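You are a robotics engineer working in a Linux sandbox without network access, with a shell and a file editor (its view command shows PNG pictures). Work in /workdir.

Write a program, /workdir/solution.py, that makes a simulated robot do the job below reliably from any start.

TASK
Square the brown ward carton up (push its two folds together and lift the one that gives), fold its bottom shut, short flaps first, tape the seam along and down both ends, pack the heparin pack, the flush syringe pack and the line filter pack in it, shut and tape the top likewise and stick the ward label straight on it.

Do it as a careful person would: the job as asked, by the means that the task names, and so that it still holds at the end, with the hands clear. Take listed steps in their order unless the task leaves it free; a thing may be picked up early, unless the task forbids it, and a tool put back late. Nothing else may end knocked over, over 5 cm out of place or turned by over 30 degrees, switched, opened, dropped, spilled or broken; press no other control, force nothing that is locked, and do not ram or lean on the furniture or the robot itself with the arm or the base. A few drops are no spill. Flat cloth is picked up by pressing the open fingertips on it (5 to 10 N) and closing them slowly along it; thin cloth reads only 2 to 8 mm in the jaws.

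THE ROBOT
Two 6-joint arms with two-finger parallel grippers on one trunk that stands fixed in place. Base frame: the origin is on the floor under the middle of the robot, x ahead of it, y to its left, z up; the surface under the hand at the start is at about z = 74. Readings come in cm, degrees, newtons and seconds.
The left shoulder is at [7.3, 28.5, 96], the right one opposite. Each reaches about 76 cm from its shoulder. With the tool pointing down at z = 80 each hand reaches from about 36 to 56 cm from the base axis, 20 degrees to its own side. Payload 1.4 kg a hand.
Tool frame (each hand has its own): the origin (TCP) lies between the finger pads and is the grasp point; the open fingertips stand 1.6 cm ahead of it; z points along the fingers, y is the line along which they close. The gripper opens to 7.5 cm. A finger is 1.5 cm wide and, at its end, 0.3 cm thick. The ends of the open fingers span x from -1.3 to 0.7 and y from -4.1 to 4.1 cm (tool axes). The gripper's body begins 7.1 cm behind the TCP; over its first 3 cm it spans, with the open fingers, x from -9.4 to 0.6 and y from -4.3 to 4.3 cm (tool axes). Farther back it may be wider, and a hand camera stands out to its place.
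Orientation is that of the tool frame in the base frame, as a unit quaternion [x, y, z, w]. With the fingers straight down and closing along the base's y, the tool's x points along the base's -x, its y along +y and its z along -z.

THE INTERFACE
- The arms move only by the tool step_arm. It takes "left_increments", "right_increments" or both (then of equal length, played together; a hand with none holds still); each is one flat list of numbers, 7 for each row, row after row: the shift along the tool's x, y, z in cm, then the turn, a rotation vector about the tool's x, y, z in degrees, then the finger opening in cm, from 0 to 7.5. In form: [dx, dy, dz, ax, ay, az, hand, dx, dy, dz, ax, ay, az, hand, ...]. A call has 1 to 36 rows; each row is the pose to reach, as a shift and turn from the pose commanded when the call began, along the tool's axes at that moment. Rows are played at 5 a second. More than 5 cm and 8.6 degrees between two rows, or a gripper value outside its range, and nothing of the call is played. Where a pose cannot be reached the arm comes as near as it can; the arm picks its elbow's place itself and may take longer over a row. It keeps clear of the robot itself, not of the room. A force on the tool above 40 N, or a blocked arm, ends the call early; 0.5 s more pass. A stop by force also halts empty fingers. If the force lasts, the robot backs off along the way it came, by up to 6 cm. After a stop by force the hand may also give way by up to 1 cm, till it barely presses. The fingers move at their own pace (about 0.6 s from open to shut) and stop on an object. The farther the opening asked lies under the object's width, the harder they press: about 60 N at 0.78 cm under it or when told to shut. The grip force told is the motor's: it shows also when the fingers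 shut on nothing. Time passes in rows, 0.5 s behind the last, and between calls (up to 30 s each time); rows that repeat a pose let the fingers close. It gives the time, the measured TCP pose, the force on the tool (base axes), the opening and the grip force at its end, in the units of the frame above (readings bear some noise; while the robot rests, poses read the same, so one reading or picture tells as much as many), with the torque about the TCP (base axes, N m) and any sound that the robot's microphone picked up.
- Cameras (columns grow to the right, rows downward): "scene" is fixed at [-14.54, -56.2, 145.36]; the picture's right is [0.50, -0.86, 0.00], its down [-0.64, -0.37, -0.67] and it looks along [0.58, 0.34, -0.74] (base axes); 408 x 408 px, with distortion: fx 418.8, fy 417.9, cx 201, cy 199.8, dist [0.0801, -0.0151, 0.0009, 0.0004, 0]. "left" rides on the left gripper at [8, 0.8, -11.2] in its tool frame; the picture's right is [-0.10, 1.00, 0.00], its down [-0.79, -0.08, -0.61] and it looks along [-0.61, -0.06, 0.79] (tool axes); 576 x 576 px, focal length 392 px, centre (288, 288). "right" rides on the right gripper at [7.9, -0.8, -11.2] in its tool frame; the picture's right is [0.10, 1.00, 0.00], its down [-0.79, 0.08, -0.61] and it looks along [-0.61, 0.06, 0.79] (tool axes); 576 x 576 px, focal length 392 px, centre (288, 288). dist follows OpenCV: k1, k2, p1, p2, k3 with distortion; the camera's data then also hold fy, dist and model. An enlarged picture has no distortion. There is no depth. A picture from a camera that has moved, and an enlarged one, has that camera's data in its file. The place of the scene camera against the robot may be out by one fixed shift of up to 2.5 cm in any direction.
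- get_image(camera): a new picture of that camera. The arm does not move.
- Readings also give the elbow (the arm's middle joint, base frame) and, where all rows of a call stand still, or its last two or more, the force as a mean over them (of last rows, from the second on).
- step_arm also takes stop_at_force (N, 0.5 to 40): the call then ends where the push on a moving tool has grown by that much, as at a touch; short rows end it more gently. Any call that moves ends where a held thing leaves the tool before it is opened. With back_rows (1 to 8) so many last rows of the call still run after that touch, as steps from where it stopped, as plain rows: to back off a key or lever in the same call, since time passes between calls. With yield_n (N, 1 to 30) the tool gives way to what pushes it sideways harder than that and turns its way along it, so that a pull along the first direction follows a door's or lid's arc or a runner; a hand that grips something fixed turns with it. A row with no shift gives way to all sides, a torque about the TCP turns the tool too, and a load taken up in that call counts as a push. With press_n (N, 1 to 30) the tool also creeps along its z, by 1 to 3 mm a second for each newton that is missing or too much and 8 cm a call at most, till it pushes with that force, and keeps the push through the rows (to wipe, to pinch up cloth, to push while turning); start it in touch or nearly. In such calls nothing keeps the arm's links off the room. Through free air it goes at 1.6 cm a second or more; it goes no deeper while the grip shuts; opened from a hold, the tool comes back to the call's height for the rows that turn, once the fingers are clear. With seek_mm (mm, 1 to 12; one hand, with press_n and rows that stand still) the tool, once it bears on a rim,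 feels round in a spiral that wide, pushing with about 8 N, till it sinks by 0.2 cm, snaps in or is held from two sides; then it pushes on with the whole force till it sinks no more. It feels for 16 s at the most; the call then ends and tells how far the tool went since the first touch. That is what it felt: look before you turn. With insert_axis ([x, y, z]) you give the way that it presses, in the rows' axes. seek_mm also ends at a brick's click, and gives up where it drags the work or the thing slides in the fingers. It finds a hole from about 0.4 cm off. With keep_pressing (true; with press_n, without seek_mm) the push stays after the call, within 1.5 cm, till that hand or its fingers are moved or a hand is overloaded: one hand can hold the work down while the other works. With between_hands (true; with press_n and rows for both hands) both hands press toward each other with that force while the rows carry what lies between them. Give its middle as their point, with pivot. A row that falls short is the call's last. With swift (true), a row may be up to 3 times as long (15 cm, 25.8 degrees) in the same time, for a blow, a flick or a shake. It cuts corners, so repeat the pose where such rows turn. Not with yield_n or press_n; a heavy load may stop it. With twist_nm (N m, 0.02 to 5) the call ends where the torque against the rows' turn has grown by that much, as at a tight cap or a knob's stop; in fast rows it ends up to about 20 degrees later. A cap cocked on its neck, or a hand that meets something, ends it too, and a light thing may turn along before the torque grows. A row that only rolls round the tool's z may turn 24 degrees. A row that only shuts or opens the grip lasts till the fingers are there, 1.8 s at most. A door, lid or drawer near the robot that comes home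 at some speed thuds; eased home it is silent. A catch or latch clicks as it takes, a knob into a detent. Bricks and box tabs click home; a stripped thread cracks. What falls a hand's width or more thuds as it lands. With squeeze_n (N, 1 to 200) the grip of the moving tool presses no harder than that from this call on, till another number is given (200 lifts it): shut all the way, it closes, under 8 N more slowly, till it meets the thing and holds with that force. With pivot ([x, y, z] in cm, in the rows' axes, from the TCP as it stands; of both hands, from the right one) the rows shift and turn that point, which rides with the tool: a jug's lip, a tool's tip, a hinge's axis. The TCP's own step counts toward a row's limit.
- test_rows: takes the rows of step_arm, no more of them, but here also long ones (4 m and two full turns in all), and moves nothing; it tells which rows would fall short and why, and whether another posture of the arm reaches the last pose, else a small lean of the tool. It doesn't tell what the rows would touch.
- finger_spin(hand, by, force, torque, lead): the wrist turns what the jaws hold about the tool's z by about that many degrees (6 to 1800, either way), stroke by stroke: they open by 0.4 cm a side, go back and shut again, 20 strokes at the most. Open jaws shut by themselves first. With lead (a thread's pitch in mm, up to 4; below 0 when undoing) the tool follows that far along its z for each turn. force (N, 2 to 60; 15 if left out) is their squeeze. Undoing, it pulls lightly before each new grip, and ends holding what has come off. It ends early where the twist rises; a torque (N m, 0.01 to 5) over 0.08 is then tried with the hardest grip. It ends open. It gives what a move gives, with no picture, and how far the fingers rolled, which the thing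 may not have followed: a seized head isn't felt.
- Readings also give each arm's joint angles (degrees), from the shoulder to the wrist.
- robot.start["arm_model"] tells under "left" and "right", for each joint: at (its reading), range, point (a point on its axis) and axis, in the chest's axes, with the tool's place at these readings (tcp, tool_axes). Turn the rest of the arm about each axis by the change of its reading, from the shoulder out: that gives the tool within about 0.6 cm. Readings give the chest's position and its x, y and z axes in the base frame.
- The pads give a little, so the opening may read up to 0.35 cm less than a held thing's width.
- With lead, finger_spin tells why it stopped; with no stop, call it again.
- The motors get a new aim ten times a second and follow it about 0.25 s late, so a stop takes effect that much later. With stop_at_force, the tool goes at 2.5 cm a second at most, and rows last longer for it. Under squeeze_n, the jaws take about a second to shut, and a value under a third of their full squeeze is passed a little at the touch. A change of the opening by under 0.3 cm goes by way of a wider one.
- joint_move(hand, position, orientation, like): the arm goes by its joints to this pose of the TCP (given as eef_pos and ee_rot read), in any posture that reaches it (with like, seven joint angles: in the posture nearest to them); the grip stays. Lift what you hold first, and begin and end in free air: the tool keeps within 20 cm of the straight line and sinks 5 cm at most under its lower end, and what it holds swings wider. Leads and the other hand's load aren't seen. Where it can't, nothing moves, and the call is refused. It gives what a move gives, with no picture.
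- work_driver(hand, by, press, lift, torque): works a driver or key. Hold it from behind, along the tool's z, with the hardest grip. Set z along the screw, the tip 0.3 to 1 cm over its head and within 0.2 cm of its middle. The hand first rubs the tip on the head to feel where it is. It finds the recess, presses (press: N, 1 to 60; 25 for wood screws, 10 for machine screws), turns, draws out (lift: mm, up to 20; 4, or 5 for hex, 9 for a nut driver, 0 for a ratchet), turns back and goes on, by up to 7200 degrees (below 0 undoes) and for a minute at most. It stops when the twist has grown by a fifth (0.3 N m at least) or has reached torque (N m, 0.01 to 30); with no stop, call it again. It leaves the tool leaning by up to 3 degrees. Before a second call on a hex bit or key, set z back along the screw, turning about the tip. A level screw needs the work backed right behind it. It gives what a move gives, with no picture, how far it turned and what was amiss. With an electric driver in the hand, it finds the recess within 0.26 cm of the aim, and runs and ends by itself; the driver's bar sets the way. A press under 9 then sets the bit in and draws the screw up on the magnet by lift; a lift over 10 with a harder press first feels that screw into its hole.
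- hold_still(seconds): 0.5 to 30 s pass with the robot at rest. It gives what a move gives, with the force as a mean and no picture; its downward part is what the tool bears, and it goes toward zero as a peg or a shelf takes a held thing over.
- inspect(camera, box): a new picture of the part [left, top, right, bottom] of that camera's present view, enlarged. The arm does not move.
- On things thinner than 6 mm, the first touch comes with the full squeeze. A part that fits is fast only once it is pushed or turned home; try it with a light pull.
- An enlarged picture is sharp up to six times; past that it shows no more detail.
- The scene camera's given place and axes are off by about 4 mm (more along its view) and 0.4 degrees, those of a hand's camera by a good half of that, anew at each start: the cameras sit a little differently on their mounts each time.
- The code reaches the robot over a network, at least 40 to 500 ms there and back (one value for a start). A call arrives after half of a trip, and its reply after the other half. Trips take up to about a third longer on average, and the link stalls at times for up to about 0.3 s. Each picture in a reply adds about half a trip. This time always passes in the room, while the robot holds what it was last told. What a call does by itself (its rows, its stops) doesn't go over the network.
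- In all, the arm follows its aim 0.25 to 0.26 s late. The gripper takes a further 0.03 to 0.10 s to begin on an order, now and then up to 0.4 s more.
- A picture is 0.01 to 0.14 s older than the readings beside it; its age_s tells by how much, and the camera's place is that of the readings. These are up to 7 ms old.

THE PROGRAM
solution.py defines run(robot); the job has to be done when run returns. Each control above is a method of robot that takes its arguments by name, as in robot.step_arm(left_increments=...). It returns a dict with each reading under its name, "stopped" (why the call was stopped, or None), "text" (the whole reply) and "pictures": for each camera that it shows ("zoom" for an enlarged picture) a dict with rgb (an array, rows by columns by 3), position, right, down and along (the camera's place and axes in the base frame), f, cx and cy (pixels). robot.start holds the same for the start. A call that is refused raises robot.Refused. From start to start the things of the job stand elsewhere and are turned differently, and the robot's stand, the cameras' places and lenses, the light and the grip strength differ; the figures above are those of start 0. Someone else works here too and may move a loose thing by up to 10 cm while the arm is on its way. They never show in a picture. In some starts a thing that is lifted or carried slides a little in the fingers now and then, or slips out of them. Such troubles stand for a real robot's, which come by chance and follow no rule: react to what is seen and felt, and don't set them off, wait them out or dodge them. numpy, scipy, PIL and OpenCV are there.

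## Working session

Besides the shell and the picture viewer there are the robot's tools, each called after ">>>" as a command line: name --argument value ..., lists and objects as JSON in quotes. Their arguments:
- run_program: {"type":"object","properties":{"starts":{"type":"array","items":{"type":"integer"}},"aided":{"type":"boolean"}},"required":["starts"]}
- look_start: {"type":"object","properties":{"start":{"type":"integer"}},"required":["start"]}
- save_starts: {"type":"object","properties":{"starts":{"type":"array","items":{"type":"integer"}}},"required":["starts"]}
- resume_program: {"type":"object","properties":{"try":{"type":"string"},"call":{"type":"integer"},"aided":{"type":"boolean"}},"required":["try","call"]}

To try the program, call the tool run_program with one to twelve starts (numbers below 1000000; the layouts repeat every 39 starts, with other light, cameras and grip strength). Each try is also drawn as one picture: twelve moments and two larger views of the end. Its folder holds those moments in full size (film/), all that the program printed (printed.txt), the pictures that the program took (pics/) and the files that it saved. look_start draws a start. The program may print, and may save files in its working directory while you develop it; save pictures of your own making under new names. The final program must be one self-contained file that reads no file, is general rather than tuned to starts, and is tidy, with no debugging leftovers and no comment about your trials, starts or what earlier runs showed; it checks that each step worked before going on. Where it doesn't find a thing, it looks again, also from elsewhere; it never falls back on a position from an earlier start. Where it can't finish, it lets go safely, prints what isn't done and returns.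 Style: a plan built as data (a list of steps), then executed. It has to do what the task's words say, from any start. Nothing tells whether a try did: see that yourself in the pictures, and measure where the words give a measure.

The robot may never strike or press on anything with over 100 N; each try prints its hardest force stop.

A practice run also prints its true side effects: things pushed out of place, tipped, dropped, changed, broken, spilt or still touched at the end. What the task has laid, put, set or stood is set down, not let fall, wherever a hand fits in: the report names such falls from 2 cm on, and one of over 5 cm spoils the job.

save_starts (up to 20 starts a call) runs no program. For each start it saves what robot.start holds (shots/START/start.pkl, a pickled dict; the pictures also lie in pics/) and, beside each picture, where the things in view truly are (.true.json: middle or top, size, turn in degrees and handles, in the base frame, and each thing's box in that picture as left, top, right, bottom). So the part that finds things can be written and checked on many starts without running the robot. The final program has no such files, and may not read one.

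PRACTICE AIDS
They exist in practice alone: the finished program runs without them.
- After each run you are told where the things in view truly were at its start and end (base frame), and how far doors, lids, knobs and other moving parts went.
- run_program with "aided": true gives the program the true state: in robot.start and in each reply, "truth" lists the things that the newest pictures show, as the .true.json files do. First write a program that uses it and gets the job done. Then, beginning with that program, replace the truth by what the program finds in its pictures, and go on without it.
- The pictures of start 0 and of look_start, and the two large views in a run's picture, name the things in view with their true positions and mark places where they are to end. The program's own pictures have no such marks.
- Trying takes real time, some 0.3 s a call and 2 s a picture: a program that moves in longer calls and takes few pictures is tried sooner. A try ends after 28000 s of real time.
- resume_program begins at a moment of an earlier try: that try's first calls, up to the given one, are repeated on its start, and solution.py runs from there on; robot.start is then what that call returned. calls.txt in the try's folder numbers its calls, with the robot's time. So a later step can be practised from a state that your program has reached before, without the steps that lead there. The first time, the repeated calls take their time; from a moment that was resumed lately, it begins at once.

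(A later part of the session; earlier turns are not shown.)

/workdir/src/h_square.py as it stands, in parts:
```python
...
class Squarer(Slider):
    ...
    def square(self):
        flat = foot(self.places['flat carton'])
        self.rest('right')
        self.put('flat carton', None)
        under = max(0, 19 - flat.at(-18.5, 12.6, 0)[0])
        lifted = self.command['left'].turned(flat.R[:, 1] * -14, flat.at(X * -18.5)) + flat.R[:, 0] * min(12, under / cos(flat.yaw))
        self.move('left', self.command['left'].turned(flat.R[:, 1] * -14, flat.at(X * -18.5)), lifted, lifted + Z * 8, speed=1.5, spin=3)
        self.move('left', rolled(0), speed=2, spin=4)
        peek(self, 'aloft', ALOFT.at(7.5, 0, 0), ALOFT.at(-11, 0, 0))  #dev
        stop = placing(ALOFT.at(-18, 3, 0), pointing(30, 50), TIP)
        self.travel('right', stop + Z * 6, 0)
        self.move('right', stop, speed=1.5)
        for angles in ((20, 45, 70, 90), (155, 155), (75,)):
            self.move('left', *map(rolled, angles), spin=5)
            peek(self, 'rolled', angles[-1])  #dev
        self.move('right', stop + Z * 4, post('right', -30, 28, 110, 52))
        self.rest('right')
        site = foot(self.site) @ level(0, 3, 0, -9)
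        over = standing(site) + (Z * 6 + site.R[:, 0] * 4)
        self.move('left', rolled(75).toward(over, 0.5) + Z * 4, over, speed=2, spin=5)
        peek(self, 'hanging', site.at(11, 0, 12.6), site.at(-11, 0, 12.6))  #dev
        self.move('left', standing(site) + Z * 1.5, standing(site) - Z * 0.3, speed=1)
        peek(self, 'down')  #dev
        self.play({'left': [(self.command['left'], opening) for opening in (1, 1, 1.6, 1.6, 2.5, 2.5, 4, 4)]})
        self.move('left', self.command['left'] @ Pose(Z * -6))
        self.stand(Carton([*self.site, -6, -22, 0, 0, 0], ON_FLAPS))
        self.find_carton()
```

>>> run_program --starts '[22,27]' --aided true

```text
start 22: the program ran to its end; ended at 365 s after 172 calls; force stops 0; side effects: none; picture: runs/068_start22/film.png
truly, at the start (base frame, cm): brown ward carton middle [51.3, -27.7, 74.2], turned -133.0 degrees; heparin pack middle [60.4, -4.8, 76.1], turned -135.0 degrees; brown ward carton inside top [47.9, -24.5, 81.8], turned -133.0 degrees; flush syringe pack middle [67.6, -9.9, 75.8], turned -116.0 degrees; line filter pack middle [73.7, -28.7, 76.0], turned 63.0 degrees; ward label middle [79.2, -13.8, 81.5], turned -128.0 degrees; brown ward carton back bottom flap middle [34.4, -32.4, 75.1], turned to 0.0 degrees (shut 90.0, open 0.0); brown ward carton back wall middle [41.1, -38.7, 75.1], turned to 178.0 degrees (shut 90.0, open 0.0); brown ward carton front bottom flap middle [44.6, -21.5, 74.2], turned to 0.0 degrees (shut 90.0, open 0.0); brown ward carton left bottom flap middle [47.3, -19.2, 74.8], turned to 0.0 degrees (shut 90.0, open 0.0); red tape gun middle [26.2, -54.9, 76.9], turned -41.0 degrees; brown ward carton back top flap middle [47.7, -44.9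, 75.1], turned to 0.0 degrees (shut 90.0, open 0.0); brown ward carton left wall middle [53.7, -25.2, 74.8], turned to 2.0 degrees (shut 90.0, open 0.0); brown ward carton front top flap middle [58.0, -34.0, 74.2], turned to 0.0 degrees (shut 90.0, open 0.0); brown ward carton left top flap middle [60.1, -31.1, 74.8], turned to 0.0 degrees (shut 90.0, open 0.0)
truly, at the end (base frame, cm): brown ward carton middle [45.8, -12.1, 74.2], turned -79.0 degrees; brown ward carton inside top [41.2, -12.9, 81.8], turned -79.0 degrees; flush syringe pack middle [68.5, -9.1, 75.8], turned -115.0 degrees; line filter pack middle [73.7, -28.7, 76.0], turned 63.0 degrees; ward label middle [79.2, -13.8, 81.5], turned -128.0 degrees; brown ward carton back bottom flap middle [37.0, -14.4, 89.7], turned to -3.1 degrees (shut 90.0, open 0.0); brown ward carton back wall middle [45.9, -12.7, 89.5], turned to 92.5 degrees (shut 90.0, open 0.0); brown ward carton right bottom flap middle [41.4, -20.9, 82.0], turned to 74.5 degrees (shut 90.0, open 0.0); brown ward carton left bottom flap middle [38.8, -6.1, 81.7], turned to 77.8 degrees (shut 90.0, open 0.0); brown ward carton left wall middle [43.8, -1.4, 81.9], turned to 87.5 degrees (shut 90.0, open 0.0); brown ward carton right wall middle [48.0, -23.3, 81.9], turned to 87.5 degrees (shut 90.0, open 0.0); brown ward carton front bottom flap middle [36.8, -13.8, 74.2], turned to 1.0 degrees (shut 90.0, open 0.0); brown ward carton back top flap middle [54.9, -10.9, 89.6], turned to -0.7 degrees (shut 90.0, open 0.0); brown ward carton left top flap middle [52.2, 0.8, 81.9], turned to -8.4 degrees (shut 90.0, open 0.0); red tape gun middle [32.6, -48.6, 76.9], turned 8.0 degrees
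truly, parts that move: brown ward carton back bottom flap turns from 90 (shut) to 0 (open) degrees: 0 at the start, -16.3 to 0 on the way, -3.1 at the end; brown ward carton back wall turns from 90 (shut) to 0 (open) degrees: 178 at the start, 45 to 178 on the way, 92.5 at the end; brown ward carton front bottom flap turns from 90 (shut) to 0 (open) degrees: 0 at the start, -2.6 to 1.1 on the way, 1 at the end; brown ward carton left bottom flap turns from 90 (shut) to 0 (open) degrees: 0 at the start, -46.1 to 141.9 on the way, 77.8 at the end; brown ward carton back top flap turns from 90 (shut) to 0 (open) degrees: 0 at the start, -0.7 to 1.5 on the way, -0.7 at the end; brown ward carton left wall turns from 90 (shut) to 0 (open) degrees: 2 at the start, 2 to 135 on the way, 87.5 at the end; brown ward carton front top flap turns from 90 (shut) to 0 (open) degrees: 0 at the start, 0 to 16.4 on the way, 16.4 at the end; brown ward carton left top flap turns from 90 (shut) to 0 (open) degrees: 0 at the start, -8.4 to 0.3 on the way, -8.4 at the end
.  ] [-2.99  0.04 -3.9 ] l[37.5, -16.0, 86.9] r[49.1, -35.1, 86.9] b[50.1, -22.0, 86.9] [36.5, -29.1, 86.9] -59.0 90 bbf=-2 btf=1 fbf=-2 lbf=25 lw=86 rbf=140 rw=86
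   carton [ 43.  -25.9 120.7  -2.9  24.8  -1.4  75.6  -2.5] 249 0.94 ('miss', array([-0.5, -0.2, -0.2]), 'lbf=25 lw=87 rbf=78 rw=87')
   reached 5.8 133
   backs [-0.38  0.82 -0.42] [ 0.18 -0.38 -0.91]
#135 bent near 0 [-0.71 -0.04 -0.71] [ 0.71  0.04 -0.71] [-5.24  0.   -2.  ] l[36.4, -13.8, 86.9] r[48.0, -33.0, 86.9] b[49.0, -19.8, 86.9] [35.4, -27.1, 86.9] -59.0 90 bbf=-1 fbf=-1 lbf=114 lw=87 rbf=77 rw=87
   carton [ 41.4 -23.  122.   -3.   61.1  -0.8  75.8  -2.1] 209 0.95 ('miss', array([-0.3, -0.5,  0.2]), 'lbf=62 lw=87 rbf=77 rw=87')
   reached 8.8 103
#145 bent near 0 [-0.   -0.09 -1.  ] [ 1.   -0.05 -0.  ] [-2.92  0.24 -4.23] l[34.6, -11.7, 86.5] r[46.2, -30.7, 88.9] b[47.1, -17.5, 87.9] [33.7, -24.9, 87.5] -59.0 88 bbf=-1 fbf=-1 lbf=142 lw=87 rbf=77 rw=87
   carton [ 40.6 -21.4 121.9  -2.4  79.3  -0.5  73.6  -1.6] 240 0.92 ('miss', array([-0.3, -0.3, -0.5]), 'lbf=79 lw=87 rbf=74 rw=87')
   reached 6.3 132
== 5 fold_short_flaps #150 121s 
#155 pinched outer [0.  9.3 5.8] [-0.   -0.97 -0.26] l[34.9, -11.6, 86.9] r[46.8, -30.5, 86.9] b[47.5, -17.2, 86.9] [34.2, -24.8, 86.9] -58.0 90 bbf=-1 btf=1 fbf=-1 lbf=79 lw=87 rbf=74 rw=87
#157 twisted 96 l[44.5, -6.0, 82.9] r[55.9, -25.2, 82.2] b[51.0, -15.8, 90.2] [49.4, -15.4, 74.9] -59.0 5 bbf=-3 btf=-1 fbf=-1 lbf=78 ltf=-8 lw=87 rbf=74 rtf=-1 rw=87
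   carton [ 47.2 -12.4 100.2   1.4  81.    0.2  74.5  47.8] 112 0.38 ('miss', array([ 1.3, -0. , -0.6]), 'bbf=-3 lbf=78 ltf=-8 lw=88 rbf=74 rw=88')
   carton [ 44.8 -11.6 140.1  -6.5  80.8  -2.6  73.3  -1.2] 92 0.33 ('miss', array([-1.1,  0.8, 39.2]), 'bbf=-3 lbf=78 ltf=-8 lw=88 rbf=74 rw=88')
   carton [ 45.2 -10.9  65.1   3.5  80.9  -6.6  73.8  48.1] 196 0.34 ('miss', array([ -0.7,   1.5, -35.8]), 'bbf=-3 lbf=78 ltf=-8 lw=88 rbf=74 rw=88')
   carton [ 45.  -11.6 141.8  -7.3  79.9  -7.2  73.8  -2.9] 196 0.35 ('miss', array([-0.9,  0.8, 41. ]), 'bbf=-3 lbf=78 ltf=-8 lw=88 rbf=74 rw=88')
   carton [ 43.3 -11.4 133.8  -2.8  79.8  -0.4  72.5  45.8] 154 0.28 ('miss', array([-2.6,  0.9, 33. ]), 'bbf=-3 lbf=78 ltf=-8 lw=88 rbf=74 rw=88')
   carton [ 45.  -11.7 142.3  -7.3  80.2  -5.4  73.5  -1.7] 173 0.33 ('miss', array([-0.9,  0.7, 41.4]), 'bbf=-3 lbf=78 ltf=-8 lw=88 rbf=74 rw=88')
TROUBLE 172 fold_long_flaps the carton is not standing where it was ['fold_long_flaps:1598', 'twist:1534', 'find_carton:1177']

start 27: the program ran to its end; ended at 399 s after 209 calls; force stops 0; side effects: none; picture: runs/068_start27/film.png
truly, at the start (base frame, cm): brown ward carton middle [48.2, -28.9, 74.2], turned -142.0 degrees; heparin pack middle [48.9, -6.4, 76.1], turned -54.0 degrees; brown ward carton inside top [45.3, -25.2, 81.8], turned -142.0 degrees; flush syringe pack middle [58.8, -11.5, 75.8], turned -139.0 degrees; line filter pack middle [62.5, -18.8, 76.0], turned -136.0 degrees; ward label middle [77.5, -25.9, 81.5], turned -135.0 degrees; brown ward carton back bottom flap middle [30.7, -30.9, 75.1], turned to 0.0 degrees (shut 90.0, open 0.0); brown ward carton back wall middle [36.3, -38.1, 75.1], turned to 178.0 degrees (shut 90.0, open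 0.0); brown ward carton back top flap middle [41.9, -45.3, 75.1], turned to 0.0 degrees (shut 90.0, open 0.0); brown ward carton front bottom flap middle [42.6, -21.7, 74.2], turned to 0.0 degrees (shut 90.0, open 0.0); brown ward carton left bottom flap middle [45.6, -19.9, 74.8], turned to 0.0 degrees (shut 90.0, open 0.0); brown ward carton left wall middle [51.0, -26.8, 74.8], turned to 2.0 degrees (shut 90.0, open 0.0); brown ward carton front top flap middle [53.8, -36.1, 74.2], turned to 0.0 degrees (shut 90.0, open 0.0); brown ward carton left top flap middle [56.3, -33.7, 74.8], turned to 0.0 degrees (shut 90.0, open 0.0); red tape gun middle [22.2, -58.8, 76.9], turned -48.0 degrees; carton leaflet middle [62.5, -63.4, 87.3], turned -137.0 degrees
truly, at the end (base frame, cm): brown ward carton middle [44.4, -11.9, 74.2], turned -44.0 degrees; heparin pack middle [53.9, 1.6, 76.1], turned -37.0 degrees; brown ward carton inside top [41.2, -15.3, 81.8], turned -44.0 degrees; flush syringe pack middle [64.8, -1.4, 75.8], turned -132.0 degrees; line filter pack middle [68.3, -12.8, 76.0], turned -161.0 degrees; ward label middle [77.5, -25.9, 81.5], turned -135.0 degrees; brown ward carton back bottom flap middle [38.5, -18.9, 90.0], turned to -7.2 degrees (shut 90.0, open 0.0); brown ward carton left wall middle [36.6, -4.3, 81.9], turned to 87.5 degrees (shut 90.0, open 0.0); brown ward carton left top flap middle [41.1, 2.9, 82.0], turned to -28.8 degrees (shut 90.0, open 0.0); brown ward carton left bottom flap middle [35.3, -11.1, 81.7], turned to 77.1 degrees (shut 90.0, open 0.0); brown ward carton back wall middle [44.9, -12.4, 89.5], turned to 92.5 degrees (shut 90.0, open 0.0); brown ward carton back top flap middle [51.3, -5.8, 89.6], turned to -1.2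 degrees (shut 90.0, open 0.0); brown ward carton right bottom flap middle [46.0, -21.5, 82.0], turned to 77.2 degrees (shut 90.0, open 0.0); brown ward carton front bottom flap middle [38.1, -18.5, 74.2], turned to 0.9 degrees (shut 90.0, open 0.0); red tape gun middle [21.8, -54.8, 76.9], turned -19.0 degrees; brown ward carton right wall middle [52.7, -19.9, 81.9], turned to 87.5 degrees (shut 90.0, open 0.0)
truly, parts that move: brown ward carton back bottom flap turns from 90 (shut) to 0 (open) degrees: 0 at the start, -23.1 to 12.5 on the way, -7.2 at the end; brown ward carton back wall turns from 90 (shut) to 0 (open) degrees: 178 at the start, 45 to 178 on the way, 92.5 at the end; brown ward carton back top flap turns from 90 (shut) to 0 (open) degrees: 0 at the start, -1.4 to 2 on the way, -1.2 at the end; brown ward carton front bottom flap turns from 90 (shut) to 0 (open) degrees: 0 at the start, -2.5 to 0.9 on the way, 0.9 at the end; brown ward carton left bottom flap turns from 90 (shut) to 0 (open) degrees: 0 at the start, -46.6 to 135.8 on the way, 77.1 at the end; brown ward carton left wall turns from 90 (shut) to 0 (open) degrees: 2 at the start, 2 to 135 on the way, 87.5 at the end; brown ward carton front top flap turns from 90 (shut) to 0 (open) degrees: 0 at the start, -0.1 to 16.4 on the way, 16.4 at the end; brown ward carton left top flap turns from 90 (shut) to 0 (open) degrees: 0 at the start, -41.9 to 0.1 on the way, -28.8 at the end
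2, 86.1] -41.0 81 bbf=12 btf=-1 fbf=-1 lbf=76 ltf=-42 lw=90 rbf=76 rw=90
   carton [ 40.  -20.3 145.9  -2.6  74.8  -4.   75.7  14.1] 223 0.79 ('miss', array([-1.6, -0.2, -1.3]), 'ftf=14 lbf=75 ltf=-18 lw=88 rbf=75 rw=88')
   carton [ 40.  -20.6 146.8  -2.6  74.9  -2.8  76.6  -1.1] 272 0.94 ('miss', array([-1.6, -0.5, -0.4]), 'ftf=14 lbf=75 ltf=-18 lw=88 rbf=75 rw=88')
#171 bent far 0 [-0.03 -0.08 -1.  ] [-0.93  0.38 -0.  ] [-2.71  0.01 -4.17] l[33.5, -15.0, 86.8] r[52.4, -26.8, 86.8] b[47.3, -14.6, 86.9] [38.6, -27.2, 86.7] -32.0 89 fbf=-1 ftf=14 lbf=75 lw=87 rbf=138 rw=87
   carton [ 41.5 -21.6 147.8  -2.7  74.   -2.9  79.9  -1.1] 277 0.93 ('miss', array([-1.6, -0.5, -0.1]), 'ftf=14 lbf=75 ltf=-18 lw=87 rbf=82 rw=87')
   reached 6.1 133
#180 bent near 0 [-0.04 -0.08 -1.  ] [ 1.    0.01 -0.04] [-2.66  0.21 -4.54] l[31.6, -13.8, 86.8] r[50.1, -26.2, 86.8] b[45.4, -13.8, 86.9] [36.3, -26.2, 86.7] -34.0 89 fbf=-1 ftf=15 lbf=134 ltf=-18 lw=87 rbf=82 rw=87
   carton [ 39.2 -20.5 145.8  -2.7  78.9  -2.8  79.6  -0.4] 275 0.96 ('miss', array([-1.6, -0.7, -0.3]), 'ftf=14 lbf=78 ltf=-18 lw=87 rbf=80 rw=87')
   reached 6.9 131
#192 pinched outer [0.  9.3 5.8] [-0.   -0.97 -0.26] l[31.2, -14.0, 86.8] r[49.7, -26.6, 86.8] b[45.1, -14.1, 86.9] [35.9, -26.4, 86.7] -34.0 89 bbf=-1 fbf=-1 lbf=78 ltf=-18 lw=87 rbf=80 rw=87
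#194 twisted 94 l[38.4, -5.2, 82.8] r[56.4, -18.4, 82.5] b[48.0, -11.2, 90.3] [46.8, -12.4, 75.0] -36.0 6 btf=-1 fbf=-1 lbf=77 ltf=-29 lw=90 rbf=78 rw=90
   carton [ 41.1 -11.2 139.2   0.1  82.5  -0.9  79.6  45.7] 116 0.4 ('miss', array([-3.6,  0.9,  3.3]), 'bbf=-7 lbf=77 ltf=-29 lw=88 rbf=77 rw=88')
   carton [ 41.4 -11.  136.4   0.9  82.5  -4.4  79.9  -5.8] 124 0.45 ('miss', array([-3.3,  1.1,  0.5]), 'bbf=-7 lbf=77 ltf=-29 lw=88 rbf=77 rw=88')
   carton [ 42.3  -9.3 144.5  -5.3  82.2 -11.6  78.   44.4] 187 0.3 ('miss', array([-2.3,  2.8,  8.6]), 'bbf=-7 lbf=77 ltf=-29 lw=88 rbf=77 rw=88')
   carton [ 40.9 -11.2 137.5   0.2  82.1   1.1  79.9   2.4] 252 0.44 ('miss', array([-3.7,  0.9,  1.6]), 'bbf=-7 lbf=77 ltf=-29 lw=88 rbf=77 rw=88')
   carton [ 41.  -11.1 135.6   1.5  82.5  -1.3  79.5  45.5] 158 0.29 ('miss', array([-3.6,  1. , -0.3]), 'bbf=-7 lbf=77 ltf=-29 lw=88 rbf=77 rw=88')
   carton [ 40.8 -11.3 136.7   1.9  82.    2.4  79.9   1.8] 191 0.37 ('miss', array([-3.9,  0.8,  0.8]), 'bbf=-7 lbf=77 ltf=-29 lw=88 rbf=77 rw=88')
TROUBLE 209 fold_long_flaps the carton is not standing where it was ['fold_long_flaps:1598', 'twist:1534', 'find_carton:1177']
```

```bash
cd /workdir; sed -i 's/(155, 155)/(147, 147)/' src/h_square.py; cat old/dev1/twist.py | cut -c1-260; grep -l "twist" runs/0[2-5]*/solution.py | tr '\n' ' '; grep -n "pinched outer" -A1 runs/068_start27/printed.txt | cut -c1-250
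```

```text
def flapframe(B,side,ph):
    """x along the hinge toward the near end, z toward the tip"""
    return B@Pose([0,7.5*side,.4],turn(X*ph*side))
def wrench(h,pose,F,M):
    q=inverse(h,pose)[0]; t=jacobian(h,q).T@np.r_[np.asarray(F)*.573,np.asarray(M)]
    return forward(h,q+np.degrees(t/STIFFNESS))[0]
def twist(b,B,side,top=72,press=9):
    G=Pose([9.3,0,5.8],pointing(180,15)); P=lambda ph:flapframe(B,side,ph)@G
    now=b.T[('front' if side>0 else 'back')+' bottom flap'].get('now',0)
    b.travel('left',P(now)@Pose(-Z*6),3,skip=('carton',)); b.settle('left',P(now)@Pose(-Z*6),.15,1); b.move('left',b.command['left']@Pose(Z*6),speed=1.5)
    print(b.grip('left',0))
    def cmd(ph):
        arm=(P(ph).p-flapframe(B,side,0).p)@B.R[:,1]*-side
        return wrench('left',P(ph),-Z*press,B.R[:,0]*side*max(0,min(.45,(ph-now)*.012)-press*arm*.01))
    for i,j in ((now,top),):
        b.play({'left':[(cmd(ph),0) for ph in np.arange(i,j+1,4)]}); look(b,'scene','right'); b.state(j,b.force('left'),b.reading['left_ft_torque'])
    b.play({'left':[(cmd(top).toward(P(42),k/8),0) for k in range(1,9)]}); b.grip('left',2); b.move('left',b.command['left']+B.R[:,0]*7); look(b); b.state('off')
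def shut(b,B,press=20):
    R=pointing(B.yaw+180,45)
    def hold(ph,r=5.6): return pushing('left',placing(B.at(6.5,0,.4+r*cos(ph)+.3*sin(ph)),R,TIP),-Z*press*np.clip((ph-35)/35,0,1)),min(7.5,2*(7.5-r*sin(ph)+.3*cos(ph)))
    b.travel('left',hold(30)[0]+Z*2,7.5,skip=('carton',)); b.move('left',hold(30)[0])
    b.play({'left':[hold(ph) for ph in range(30,71,4)]}); look(b,'scene','left'); b.state('half',b.force('left'))
    b.play({'left':[hold(ph) for ph in range(74,91,4)]}); look(b,'scene','left'); b.state('shut',b.force('left'),B.local(b.pose('left').at(TIP)))
runs/038_start22/solution.py runs/039_start22/solution.py runs/040_start22/solution.py runs/044_start22/solution.py runs/045_start22/solution.py runs/046_start22/solution.py runs/047_start22/solution.py runs/048_start22/solution.py runs/049_start22/solution.py runs/050_start13/solution.py runs/050_start27/solution.py runs/050_start4/solution.py runs/051_start21/solution.py runs/051_start22/solution.py runs/051_start9/solution.py runs/052_start0/solution.py runs/052_start13/solution.py runs/052_start17/solution.py runs/052_start27/solution.py runs/052_start36/solution.py runs/052_start7/solution.py runs/053_start22/solution.py runs/054_start17/solution.py runs/054_start22/solution.py runs/054_start7/solution.py runs/055_start17/solution.py runs/055_start22/solution.py runs/055_start7/solution.py runs/056_start17/solution.py runs/056_start22/solution.py runs/057_start22/solution.py runs/058_start17/solution.py runs/058_start22/solution.py runs/058_start7/solution.py runs/059_start22/solution.py runs/059_start7/solution.py 39:#156 pinched outer [0.  9.3 5.8] [-0.   -0.97 -0.26] l[36.6, -13.7, 86.9] r[48.0, -32.9, 86.9] b[49.1, -19.7, 86.9] [35.5, -26.9, 87.0] -59.0 90 bbf=-2 btf=1 fbf=-1 lbf=75 lw=87 rbf=75 rw=87
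40-#158 twisted 52 l[34.8, -19.0, 86.1] r[51.5, -33.7, 88.4] b[48.1, -20.6, 88.4] [38.2, -32.2, 86.1] -41.0 81 bbf=12 btf=-1 fbf=-1 lbf=76 ltf=-42 lw=90 rbf=76 rw=90
--
49:#192 pinched outer [0.  9.3 5.8] [-0.   -0.97 -0.26] l[31.2, -14.0, 86.8] r[49.7, -26.6, 86.8] b[45.1, -14.1, 86.9] [35.9, -26.4, 86.7] -34.0 89 bbf=-1 fbf=-1 lbf=78 ltf=-18 lw=87 rbf=80 rw=87
50-#194 twisted 94 l[38.4, -5.2, 82.8] r[56.4, -18.4, 82.5] b[48.0, -11.2, 90.3] [46.8, -12.4, 75.0] -36.0 6 btf=-1 fbf=-1 lbf=77 ltf=-29 lw=90 rbf=78 rw=90
```

```bash
cd /workdir; for r in 038 039 040; do echo == $r; cut -c1-200 runs/${r}_start22/printed.txt | tail -22; done; grep -n "^def run" -A22 runs/040_start22/solution.py | cut -c1-220 | tail -30
```

```text
== 038
  File "solution.py", line 439, in run
    try: trial(b)
         ~~~~~^^^
  File "solution.py", line 518, in trial
    twist(b,B,-1); B=boxframe(b); twist(b,B,1); B=boxframe(b); shut(b,B)
    ~~~~~^^^^^^^^
  File "solution.py", line 505, in twist
    b.play({'left':[(cmd(ph),0) for ph in np.arange(i,j+1,4)]}); look(b,'scene','right'); b.state(j,b.force('left'),b.reading['left_ft_torque'])
    ~~~~~~^^^^^^^^^^^^^^^^^^^^^^^^^^^^^^^^^^^^^^^^^^^^^^^^^^^^^
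  File "solution.py", line 241, in play
    reply = self.call('step_arm', **rows, **options)
  File "solution.py", line 411, in call
    self.n += 1; r = Arms.call(self, name, **kw); self.note(r)
                     ~~~~~~~~~^^^^^^^^^^^^^^^^^^
  File "solution.py", line 225, in call
    reply = getattr(self.robot, name)(**arguments)
           ~~~~~~~~~~~~^^
Refused: row 1 steps farther than a row can; nothing moved
== 039
0.25
#12 12 [-1.1  2.3  5.8] [-0.73, -0.41, -0.08] [37.5, -30.1, 86.9] -44.0 90 bbf=13 btf=1 fbf=-1 lbf=78 ltf=-1 lw=88 rbf=86 rtf=1 rw=88
#15 28 [ 0.2  1.2 11.7] [-0.3, 1.02, -0.08] [37.0, -30.7, 86.9] -45.0 90 bbf=25 fbf=-1 ftf=5 lbf=79 ltf=-1 lw=88 rbf=87 rw=88
#18 48 [-0.4  0.1  6.9] [-0.22, -0.1, -0.07] [37.1, -30.4, 86.9] -45.0 90 bbf=49 fbf=-1 ftf=2 lbf=85 ltf=-1 lw=87 rbf=89 rw=87
#21 72 [ 0.8 -2.6  6.2] [-0.19, -0.18, 0.07] [37.1, -30.4, 86.9] -45.0 90 bbf=73 fbf=-1 ftf=1 lbf=88 ltf=-1 lw=87 rbf=89 rw=87
#27 off [37.3, -30.3, 86.9] -44.0 90 bbf=37 fbf=-1 ftf=1 lbf=82 ltf=-1 lw=87 rbf=88 rw=87
0.27
#34 12 [ 1.1 -1.5  8.2] [0.22, -0.13, -0.09] [37.4, -30.0, 86.9] -46.0 90 bbf=32 fbf=10 ftf=1 lbf=82 ltf=-1 lw=88 rbf=87 rw=88
#37 28 [ 1.3 -2.3  7.6] [0.18, -0.26, -0.13] [37.2, -30.0, 87.0] -47.0 90 bbf=27 fbf=24 ftf=1 lbf=84 ltf=-1 lw=90 rbf=86 rw=90
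#40 48 [-0.3 -1.5  5.8] [-0.12, -0.32, 0.0] [37.2, -29.8, 87.1] -47.0 90 bbf=28 fbf=45 ftf=1 lbf=86 ltf=-1 lw=90 rbf=86 rw=90
#43 72 [ 0.6 -1.   8. ] [-0.13, -0.09, 0.09] [37.3, -29.7, 87.1] -46.0 90 bbf=28 fbf=69 ftf=1 lbf=89 ltf=-1 lw=89 rbf=88 rw=89
#49 off [37.2, -30.0, 86.9] -46.0 90 bbf=28 fbf=35 ftf=2 lbf=87 ltf=-1 lw=89 rbf=86 rw=89
#54 half [-0.3 -1.9 10.4] [38.3, -25.1, 87.6] -54.0 89 bbf=30 btf=2 fbf=37 ftf=-2 lbf=116 lw=89 rbf=86 rw=89
#57 shut [-3.7  5.2 26.4] [10.51  0.28 -1.41] [38.5, -24.9, 87.6] -53.0 89 bbf=30 btf=2 fbf=33 ftf=-3 lbf=111 lw=89 rbf=86 rw=89
TROUBLE 58 stopped in row 3 (left hand): the held thing left the tool; the commanded pose is now the measured one
== 040
0.25
#10 83 [0.1 1.5 5.1] [-0.18, -0.3, -0.1] [37.1, -29.8, 86.9] -47.0 90 bbf=82 fbf=35 ftf=1 lbf=89 ltf=-1 lw=89 rbf=89 rw=89
#16 off [37.1, -29.7, 86.9] -47.0 90 bbf=43 fbf=35 ftf=1 lbf=87 ltf=-1 lw=89 rbf=88 rw=89
0.27
#23 83 [ 0.  -0.5  7.8] [-0.13, 0.09, 0.06] [36.9, -29.6, 87.1] -48.0 90 bbf=43 fbf=81 lbf=89 ltf=-1 lw=89 rbf=89 rw=89
#29 off [36.9, -29.9, 86.9] -49.0 90 bbf=43 fbf=41 ftf=1 lbf=88 ltf=-1 lw=89 rbf=88 rw=89
#34 half [ 1.6 -2.1 13.8] [36.9, -29.6, 87.0] -49.0 90 bbf=90 fbf=90 ftf=1 lbf=90 ltf=-1 lw=89 rbf=90 rw=89
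#37 shut [-3.8  4.3 22.7] [ 8.31 -0.04 -0.13] [37.0, -29.6, 86.9] -49.0 90 bbf=90 fbf=90 lbf=90 ltf=-1 lw=89 rbf=90 rw=89
[ 42.95 -24.77  91.8 ] 130.05457035874545
#56 ready [ 53.  -38.2 107. ] [ 53.28 -37.91 107.33] [36.9, -29.8, 86.9] -49.0 90 bbf=90 fbf=90 ftf=1 lbf=90 lw=89 rbf=90 rw=89
448:def run(robot):
449-    b = Lab(robot)
450-    try: trial(b)
451-    except Trouble as e: print('TROUBLE', b.n, str(e)[:200])
452-def cam_mount(h):
453-    s=SIDE[h]; al=unit([-.61,-.06*s,.79]); r=unit([-.10*s,1,0]); return Pose([8,.8*s,-11.2],axes(al,x=r))
454-def eye_pose(b,h,target,dist,azs,els,skip=()):
455-    bestp=None
456-    for a in azs:
457-      for e in els:
458-        d=heading(a,-e)
459-        for r in range(0,360,20):
460-            C=Pose(np.asarray(target)-d*dist,axes(d,x=cross(d,Z))@turn(Z*r)); P=C@cam_mount(h).inverse()
461-            m=min(inverse(h,P)[1]/5,4); q=inverse(h,P)[0]
462-            if m<=0: continue
463-            B=arm_balls(h,P,7.5); O=arm_balls(OTHER[h],b.command[OTHER[h]],7.5)
464-            m=min(m,b.clear(h,P,skip=skip)[0],(B[:,2]-B[:,3]).min()-76,(np.linalg.norm(B[:,None,:3]-O[None,:,:3],axis=2)-B[:,None,3]-O[None,:,3]).min()-2)-abs(q[5])*.003
465-            if bestp is None or m>bestp[0]: bestp=(m,P,a,e,r)
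466-    if bestp[0]<1: print('eye tight',bestp[0],bestp[2:])
467-    return bestp[1]
468-def project(p,P):
469-    d=np.asarray(P,float)-p['position'];z=d@p['along']
470-    return np.stack([p['cx']+p['f']*(d@p['right'])/z,p['cy']+p['f']*(d@p['down'])/z],-1)
```

```bash
cd /workdir; for r in runs/02[0-9]* runs/03[0-7]*; do if grep -q "rbf=\(8\|9\|1[0-9][0-9]\)" $r/printed.txt; then echo == $r; grep -h "rbf=\|lbf=" $r/printed.txt | sed 's/\[[^]]*\]//g' | cut -c1-110 | tail -14; fi; done | head -150
```

```text
== runs/032_start22
#18 60    -41.0 90 bbf=-2 fbf=-2 lbf=52 ltf=-1 lw=85 rbf=47 rtf=1 rw=85
#20 128    -40.0 90 bbf=-2 btf=2 fbf=-2 lbf=118 ltf=-1 lw=87 rbf=122 rtf=1 rw=87
#24 dwelt  -40.0 90 bbf=-2 btf=2 fbf=-2 ftf=-1 lbf=118 ltf=-1 lw=87 rbf=123 rtf=1 rw=87
#28 off  -40.0 90 bbf=-2 btf=2 fbf=-2 ftf=-1 lbf=69 ltf=-1 lw=87 rbf=72 rtf=1 rw=87
#33 24    -40.0 90 bbf=-1 ftf=-1 lbf=69 ltf=-1 lw=87 rbf=72 rtf=1 rw=87
#35 60    -42.0 90 bbf=-1 fbf=1 ftf=-1 lbf=69 ltf=-1 lw=88 rbf=72 rtf=1 rw=88
#37 92    -43.0 90 bbf=-1 fbf=2 ftf=-1 lbf=69 ltf=-1 lw=88 rbf=72 rtf=1 rw=88
#41 dwelt  -43.0 90 bbf=-1 btf=2 fbf=2 ftf=-1 lbf=69 ltf=-1 lw=88 rbf=72 rtf=1 rw=88
#45 off  -43.0 90 bbf=-1 btf=2 fbf=2 ftf=-1 lbf=69 ltf=-1 lw=88 rbf=72 rw=88
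#49 24    -36.0 90 bbf=1 btf=1 fbf=1 ftf=1 lbf=69 ltf=-1 lw=88 rbf=72 rw=88
#51 60    -32.0 90 bbf=3 btf=-2 fbf=1 ftf=3 lbf=69 ltf=-1 lw=88 rbf=72 rw=88
#53 92    -33.0 90 bbf=8 btf=-8 fbf=1 ftf=7 lbf=69 ltf=-1 lw=90 rbf=72 rw=90
#57 dwelt  -33.0 90 bbf=8 btf=-9 fbf=1 ftf=8 lbf=69 ltf=-1 lw=90 rbf=72 rw=90
#61 off  -33.0 90 bbf=1 btf=-1 fbf=1 ftf=2 lbf=69 ltf=-1 lw=90 rbf=72 rw=90
== runs/034_start22
#8 135   -42.0 90 bbf=-1 btf=1 fbf=-2 lbf=69 ltf=-1 lw=87 rbf=135 rtf=1 rw=87
#12 155   -42.0 90 bbf=-1 btf=1 fbf=-1 lbf=69 lw=87 rbf=136 rtf=1 rw=87
#15 off  -41.0 90 bbf=-1 btf=1 fbf=-1 lbf=55 lw=87 rbf=81 rtf=1 rw=87
#19 125   -42.0 90 bbf=-1 btf=1 fbf=-1 lbf=124 ltf=-1 lw=87 rbf=81 rw=87
#23 145   -45.0 90 bbf=-1 btf=1 fbf=-1 lbf=79 ltf=-1 lw=87 rbf=81 rw=87
#26 off  -45.0 90 bbf=-1 btf=1 fbf=-1 lbf=72 lw=87 rbf=81 rtf=1 rw=87
#34 24    -45.0 90 bbf=10 btf=1 fbf=7 lbf=72 ltf=-1 lw=89 rbf=81 rw=89
#36 60    -44.0 90 bbf=12 btf=2 fbf=6 ftf=-1 lbf=73 ltf=-1 lw=89 rbf=81 rw=89
#38 88    -45.0 90 bbf=13 btf=1 fbf=5 lbf=73 ltf=-1 lw=89 rbf=82 rw=89
#42 dwelt  -45.0 90 bbf=15 btf=1 fbf=5 lbf=75 ltf=-1 lw=89 rbf=83 rw=89
#46 off  -36.0 97 bbf=10 fbf=2 lbf=72 ltf=-1 lw=88 rbf=83 rw=88
== runs/035_start22
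#9 5    -42.0 90 bbf=-1 btf=1 fbf=-1 lbf=131 ltf=-1 lw=87 rbf=141 rtf=1 rw=87
#12 off  -42.0 90 bbf=-1 btf=1 fbf=-1 lbf=78 ltf=-1 lw=87 rbf=85 rtf=1 rw=87
#16 10    -42.0 90 bbf=-1 btf=1 fbf=-1 lbf=131 ltf=-1 lw=87 rbf=141 rtf=1 rw=87
#19 off  -42.0 90 bbf=-1 btf=1 fbf=-1 lbf=78 ltf=-1 lw=87 rbf=86 rtf=1 rw=87
#23 30    -42.0 90 bbf=-1 btf=1 fbf=-1 lbf=131 ltf=-1 lw=87 rbf=142 rtf=1 rw=87
#26 off  -42.0 90 bbf=-1 btf=1 fbf=-1 lbf=78 ltf=-1 lw=87 rbf=86 rtf=1 rw=87
== runs/036_start22
#12 40    -45.0 90 bbf=15 btf=1 fbf=9 lbf=79 ltf=-1 lw=89 rbf=86 rw=89
#16 off  -43.0 90 bbf=3 btf=1 fbf=1 lbf=78 ltf=-1 lw=88 rbf=86 rw=88
#24 crease    -43.0 90 bbf=3 fbf=3 lbf=130 ltf=-1 lw=87 rbf=126 rw=87
#30 28    -44.0 90 bbf=12 btf=1 fbf=8 lbf=86 ltf=-1 lw=88 rbf=87 rw=88
#33 40    -45.0 90 bbf=16 fbf=12 lbf=86 ltf=-1 lw=88 rbf=87 rw=88
#37 off  -45.0 90 bbf=4 fbf=1 lbf=80 ltf=-1 lw=88 rbf=86 rw=88
#45 crease    -40.0 90 bbf=2 fbf=1 ftf=1 lbf=126 ltf=-1 lw=87 rbf=136 rw=87
#51 28    -39.0 90 bbf=13 btf=1 fbf=8 ftf=1 lbf=83 ltf=-1 lw=88 rbf=86 rw=88
#54 40    -40.0 90 bbf=17 btf=1 fbf=11 ftf=1 lbf=83 ltf=-1 lw=88 rbf=86 rw=88
#58 off  -40.0 90 bbf=6 btf=1 fbf=1 ftf=1 lbf=79 ltf=-1 lw=88 rbf=86 rw=88
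#66 crease    -40.0 90 bbf=6 btf=1 fbf=1 ftf=1 lbf=127 ltf=-1 lw=87 rbf=144 rw=87
#72 28    -41.0 90 bbf=15 btf=1 fbf=6 lbf=84 ltf=-1 lw=88 rbf=87 rw=88
#75 40    -42.0 90 bbf=18 btf=1 fbf=8 lbf=84 ltf=-1 lw=88 rbf=87 rw=88
#79 off  -43.0 90 bbf=7 btf=1 fbf=1 lbf=79 ltf=-1 lw=88 rbf=87 rw=88
```

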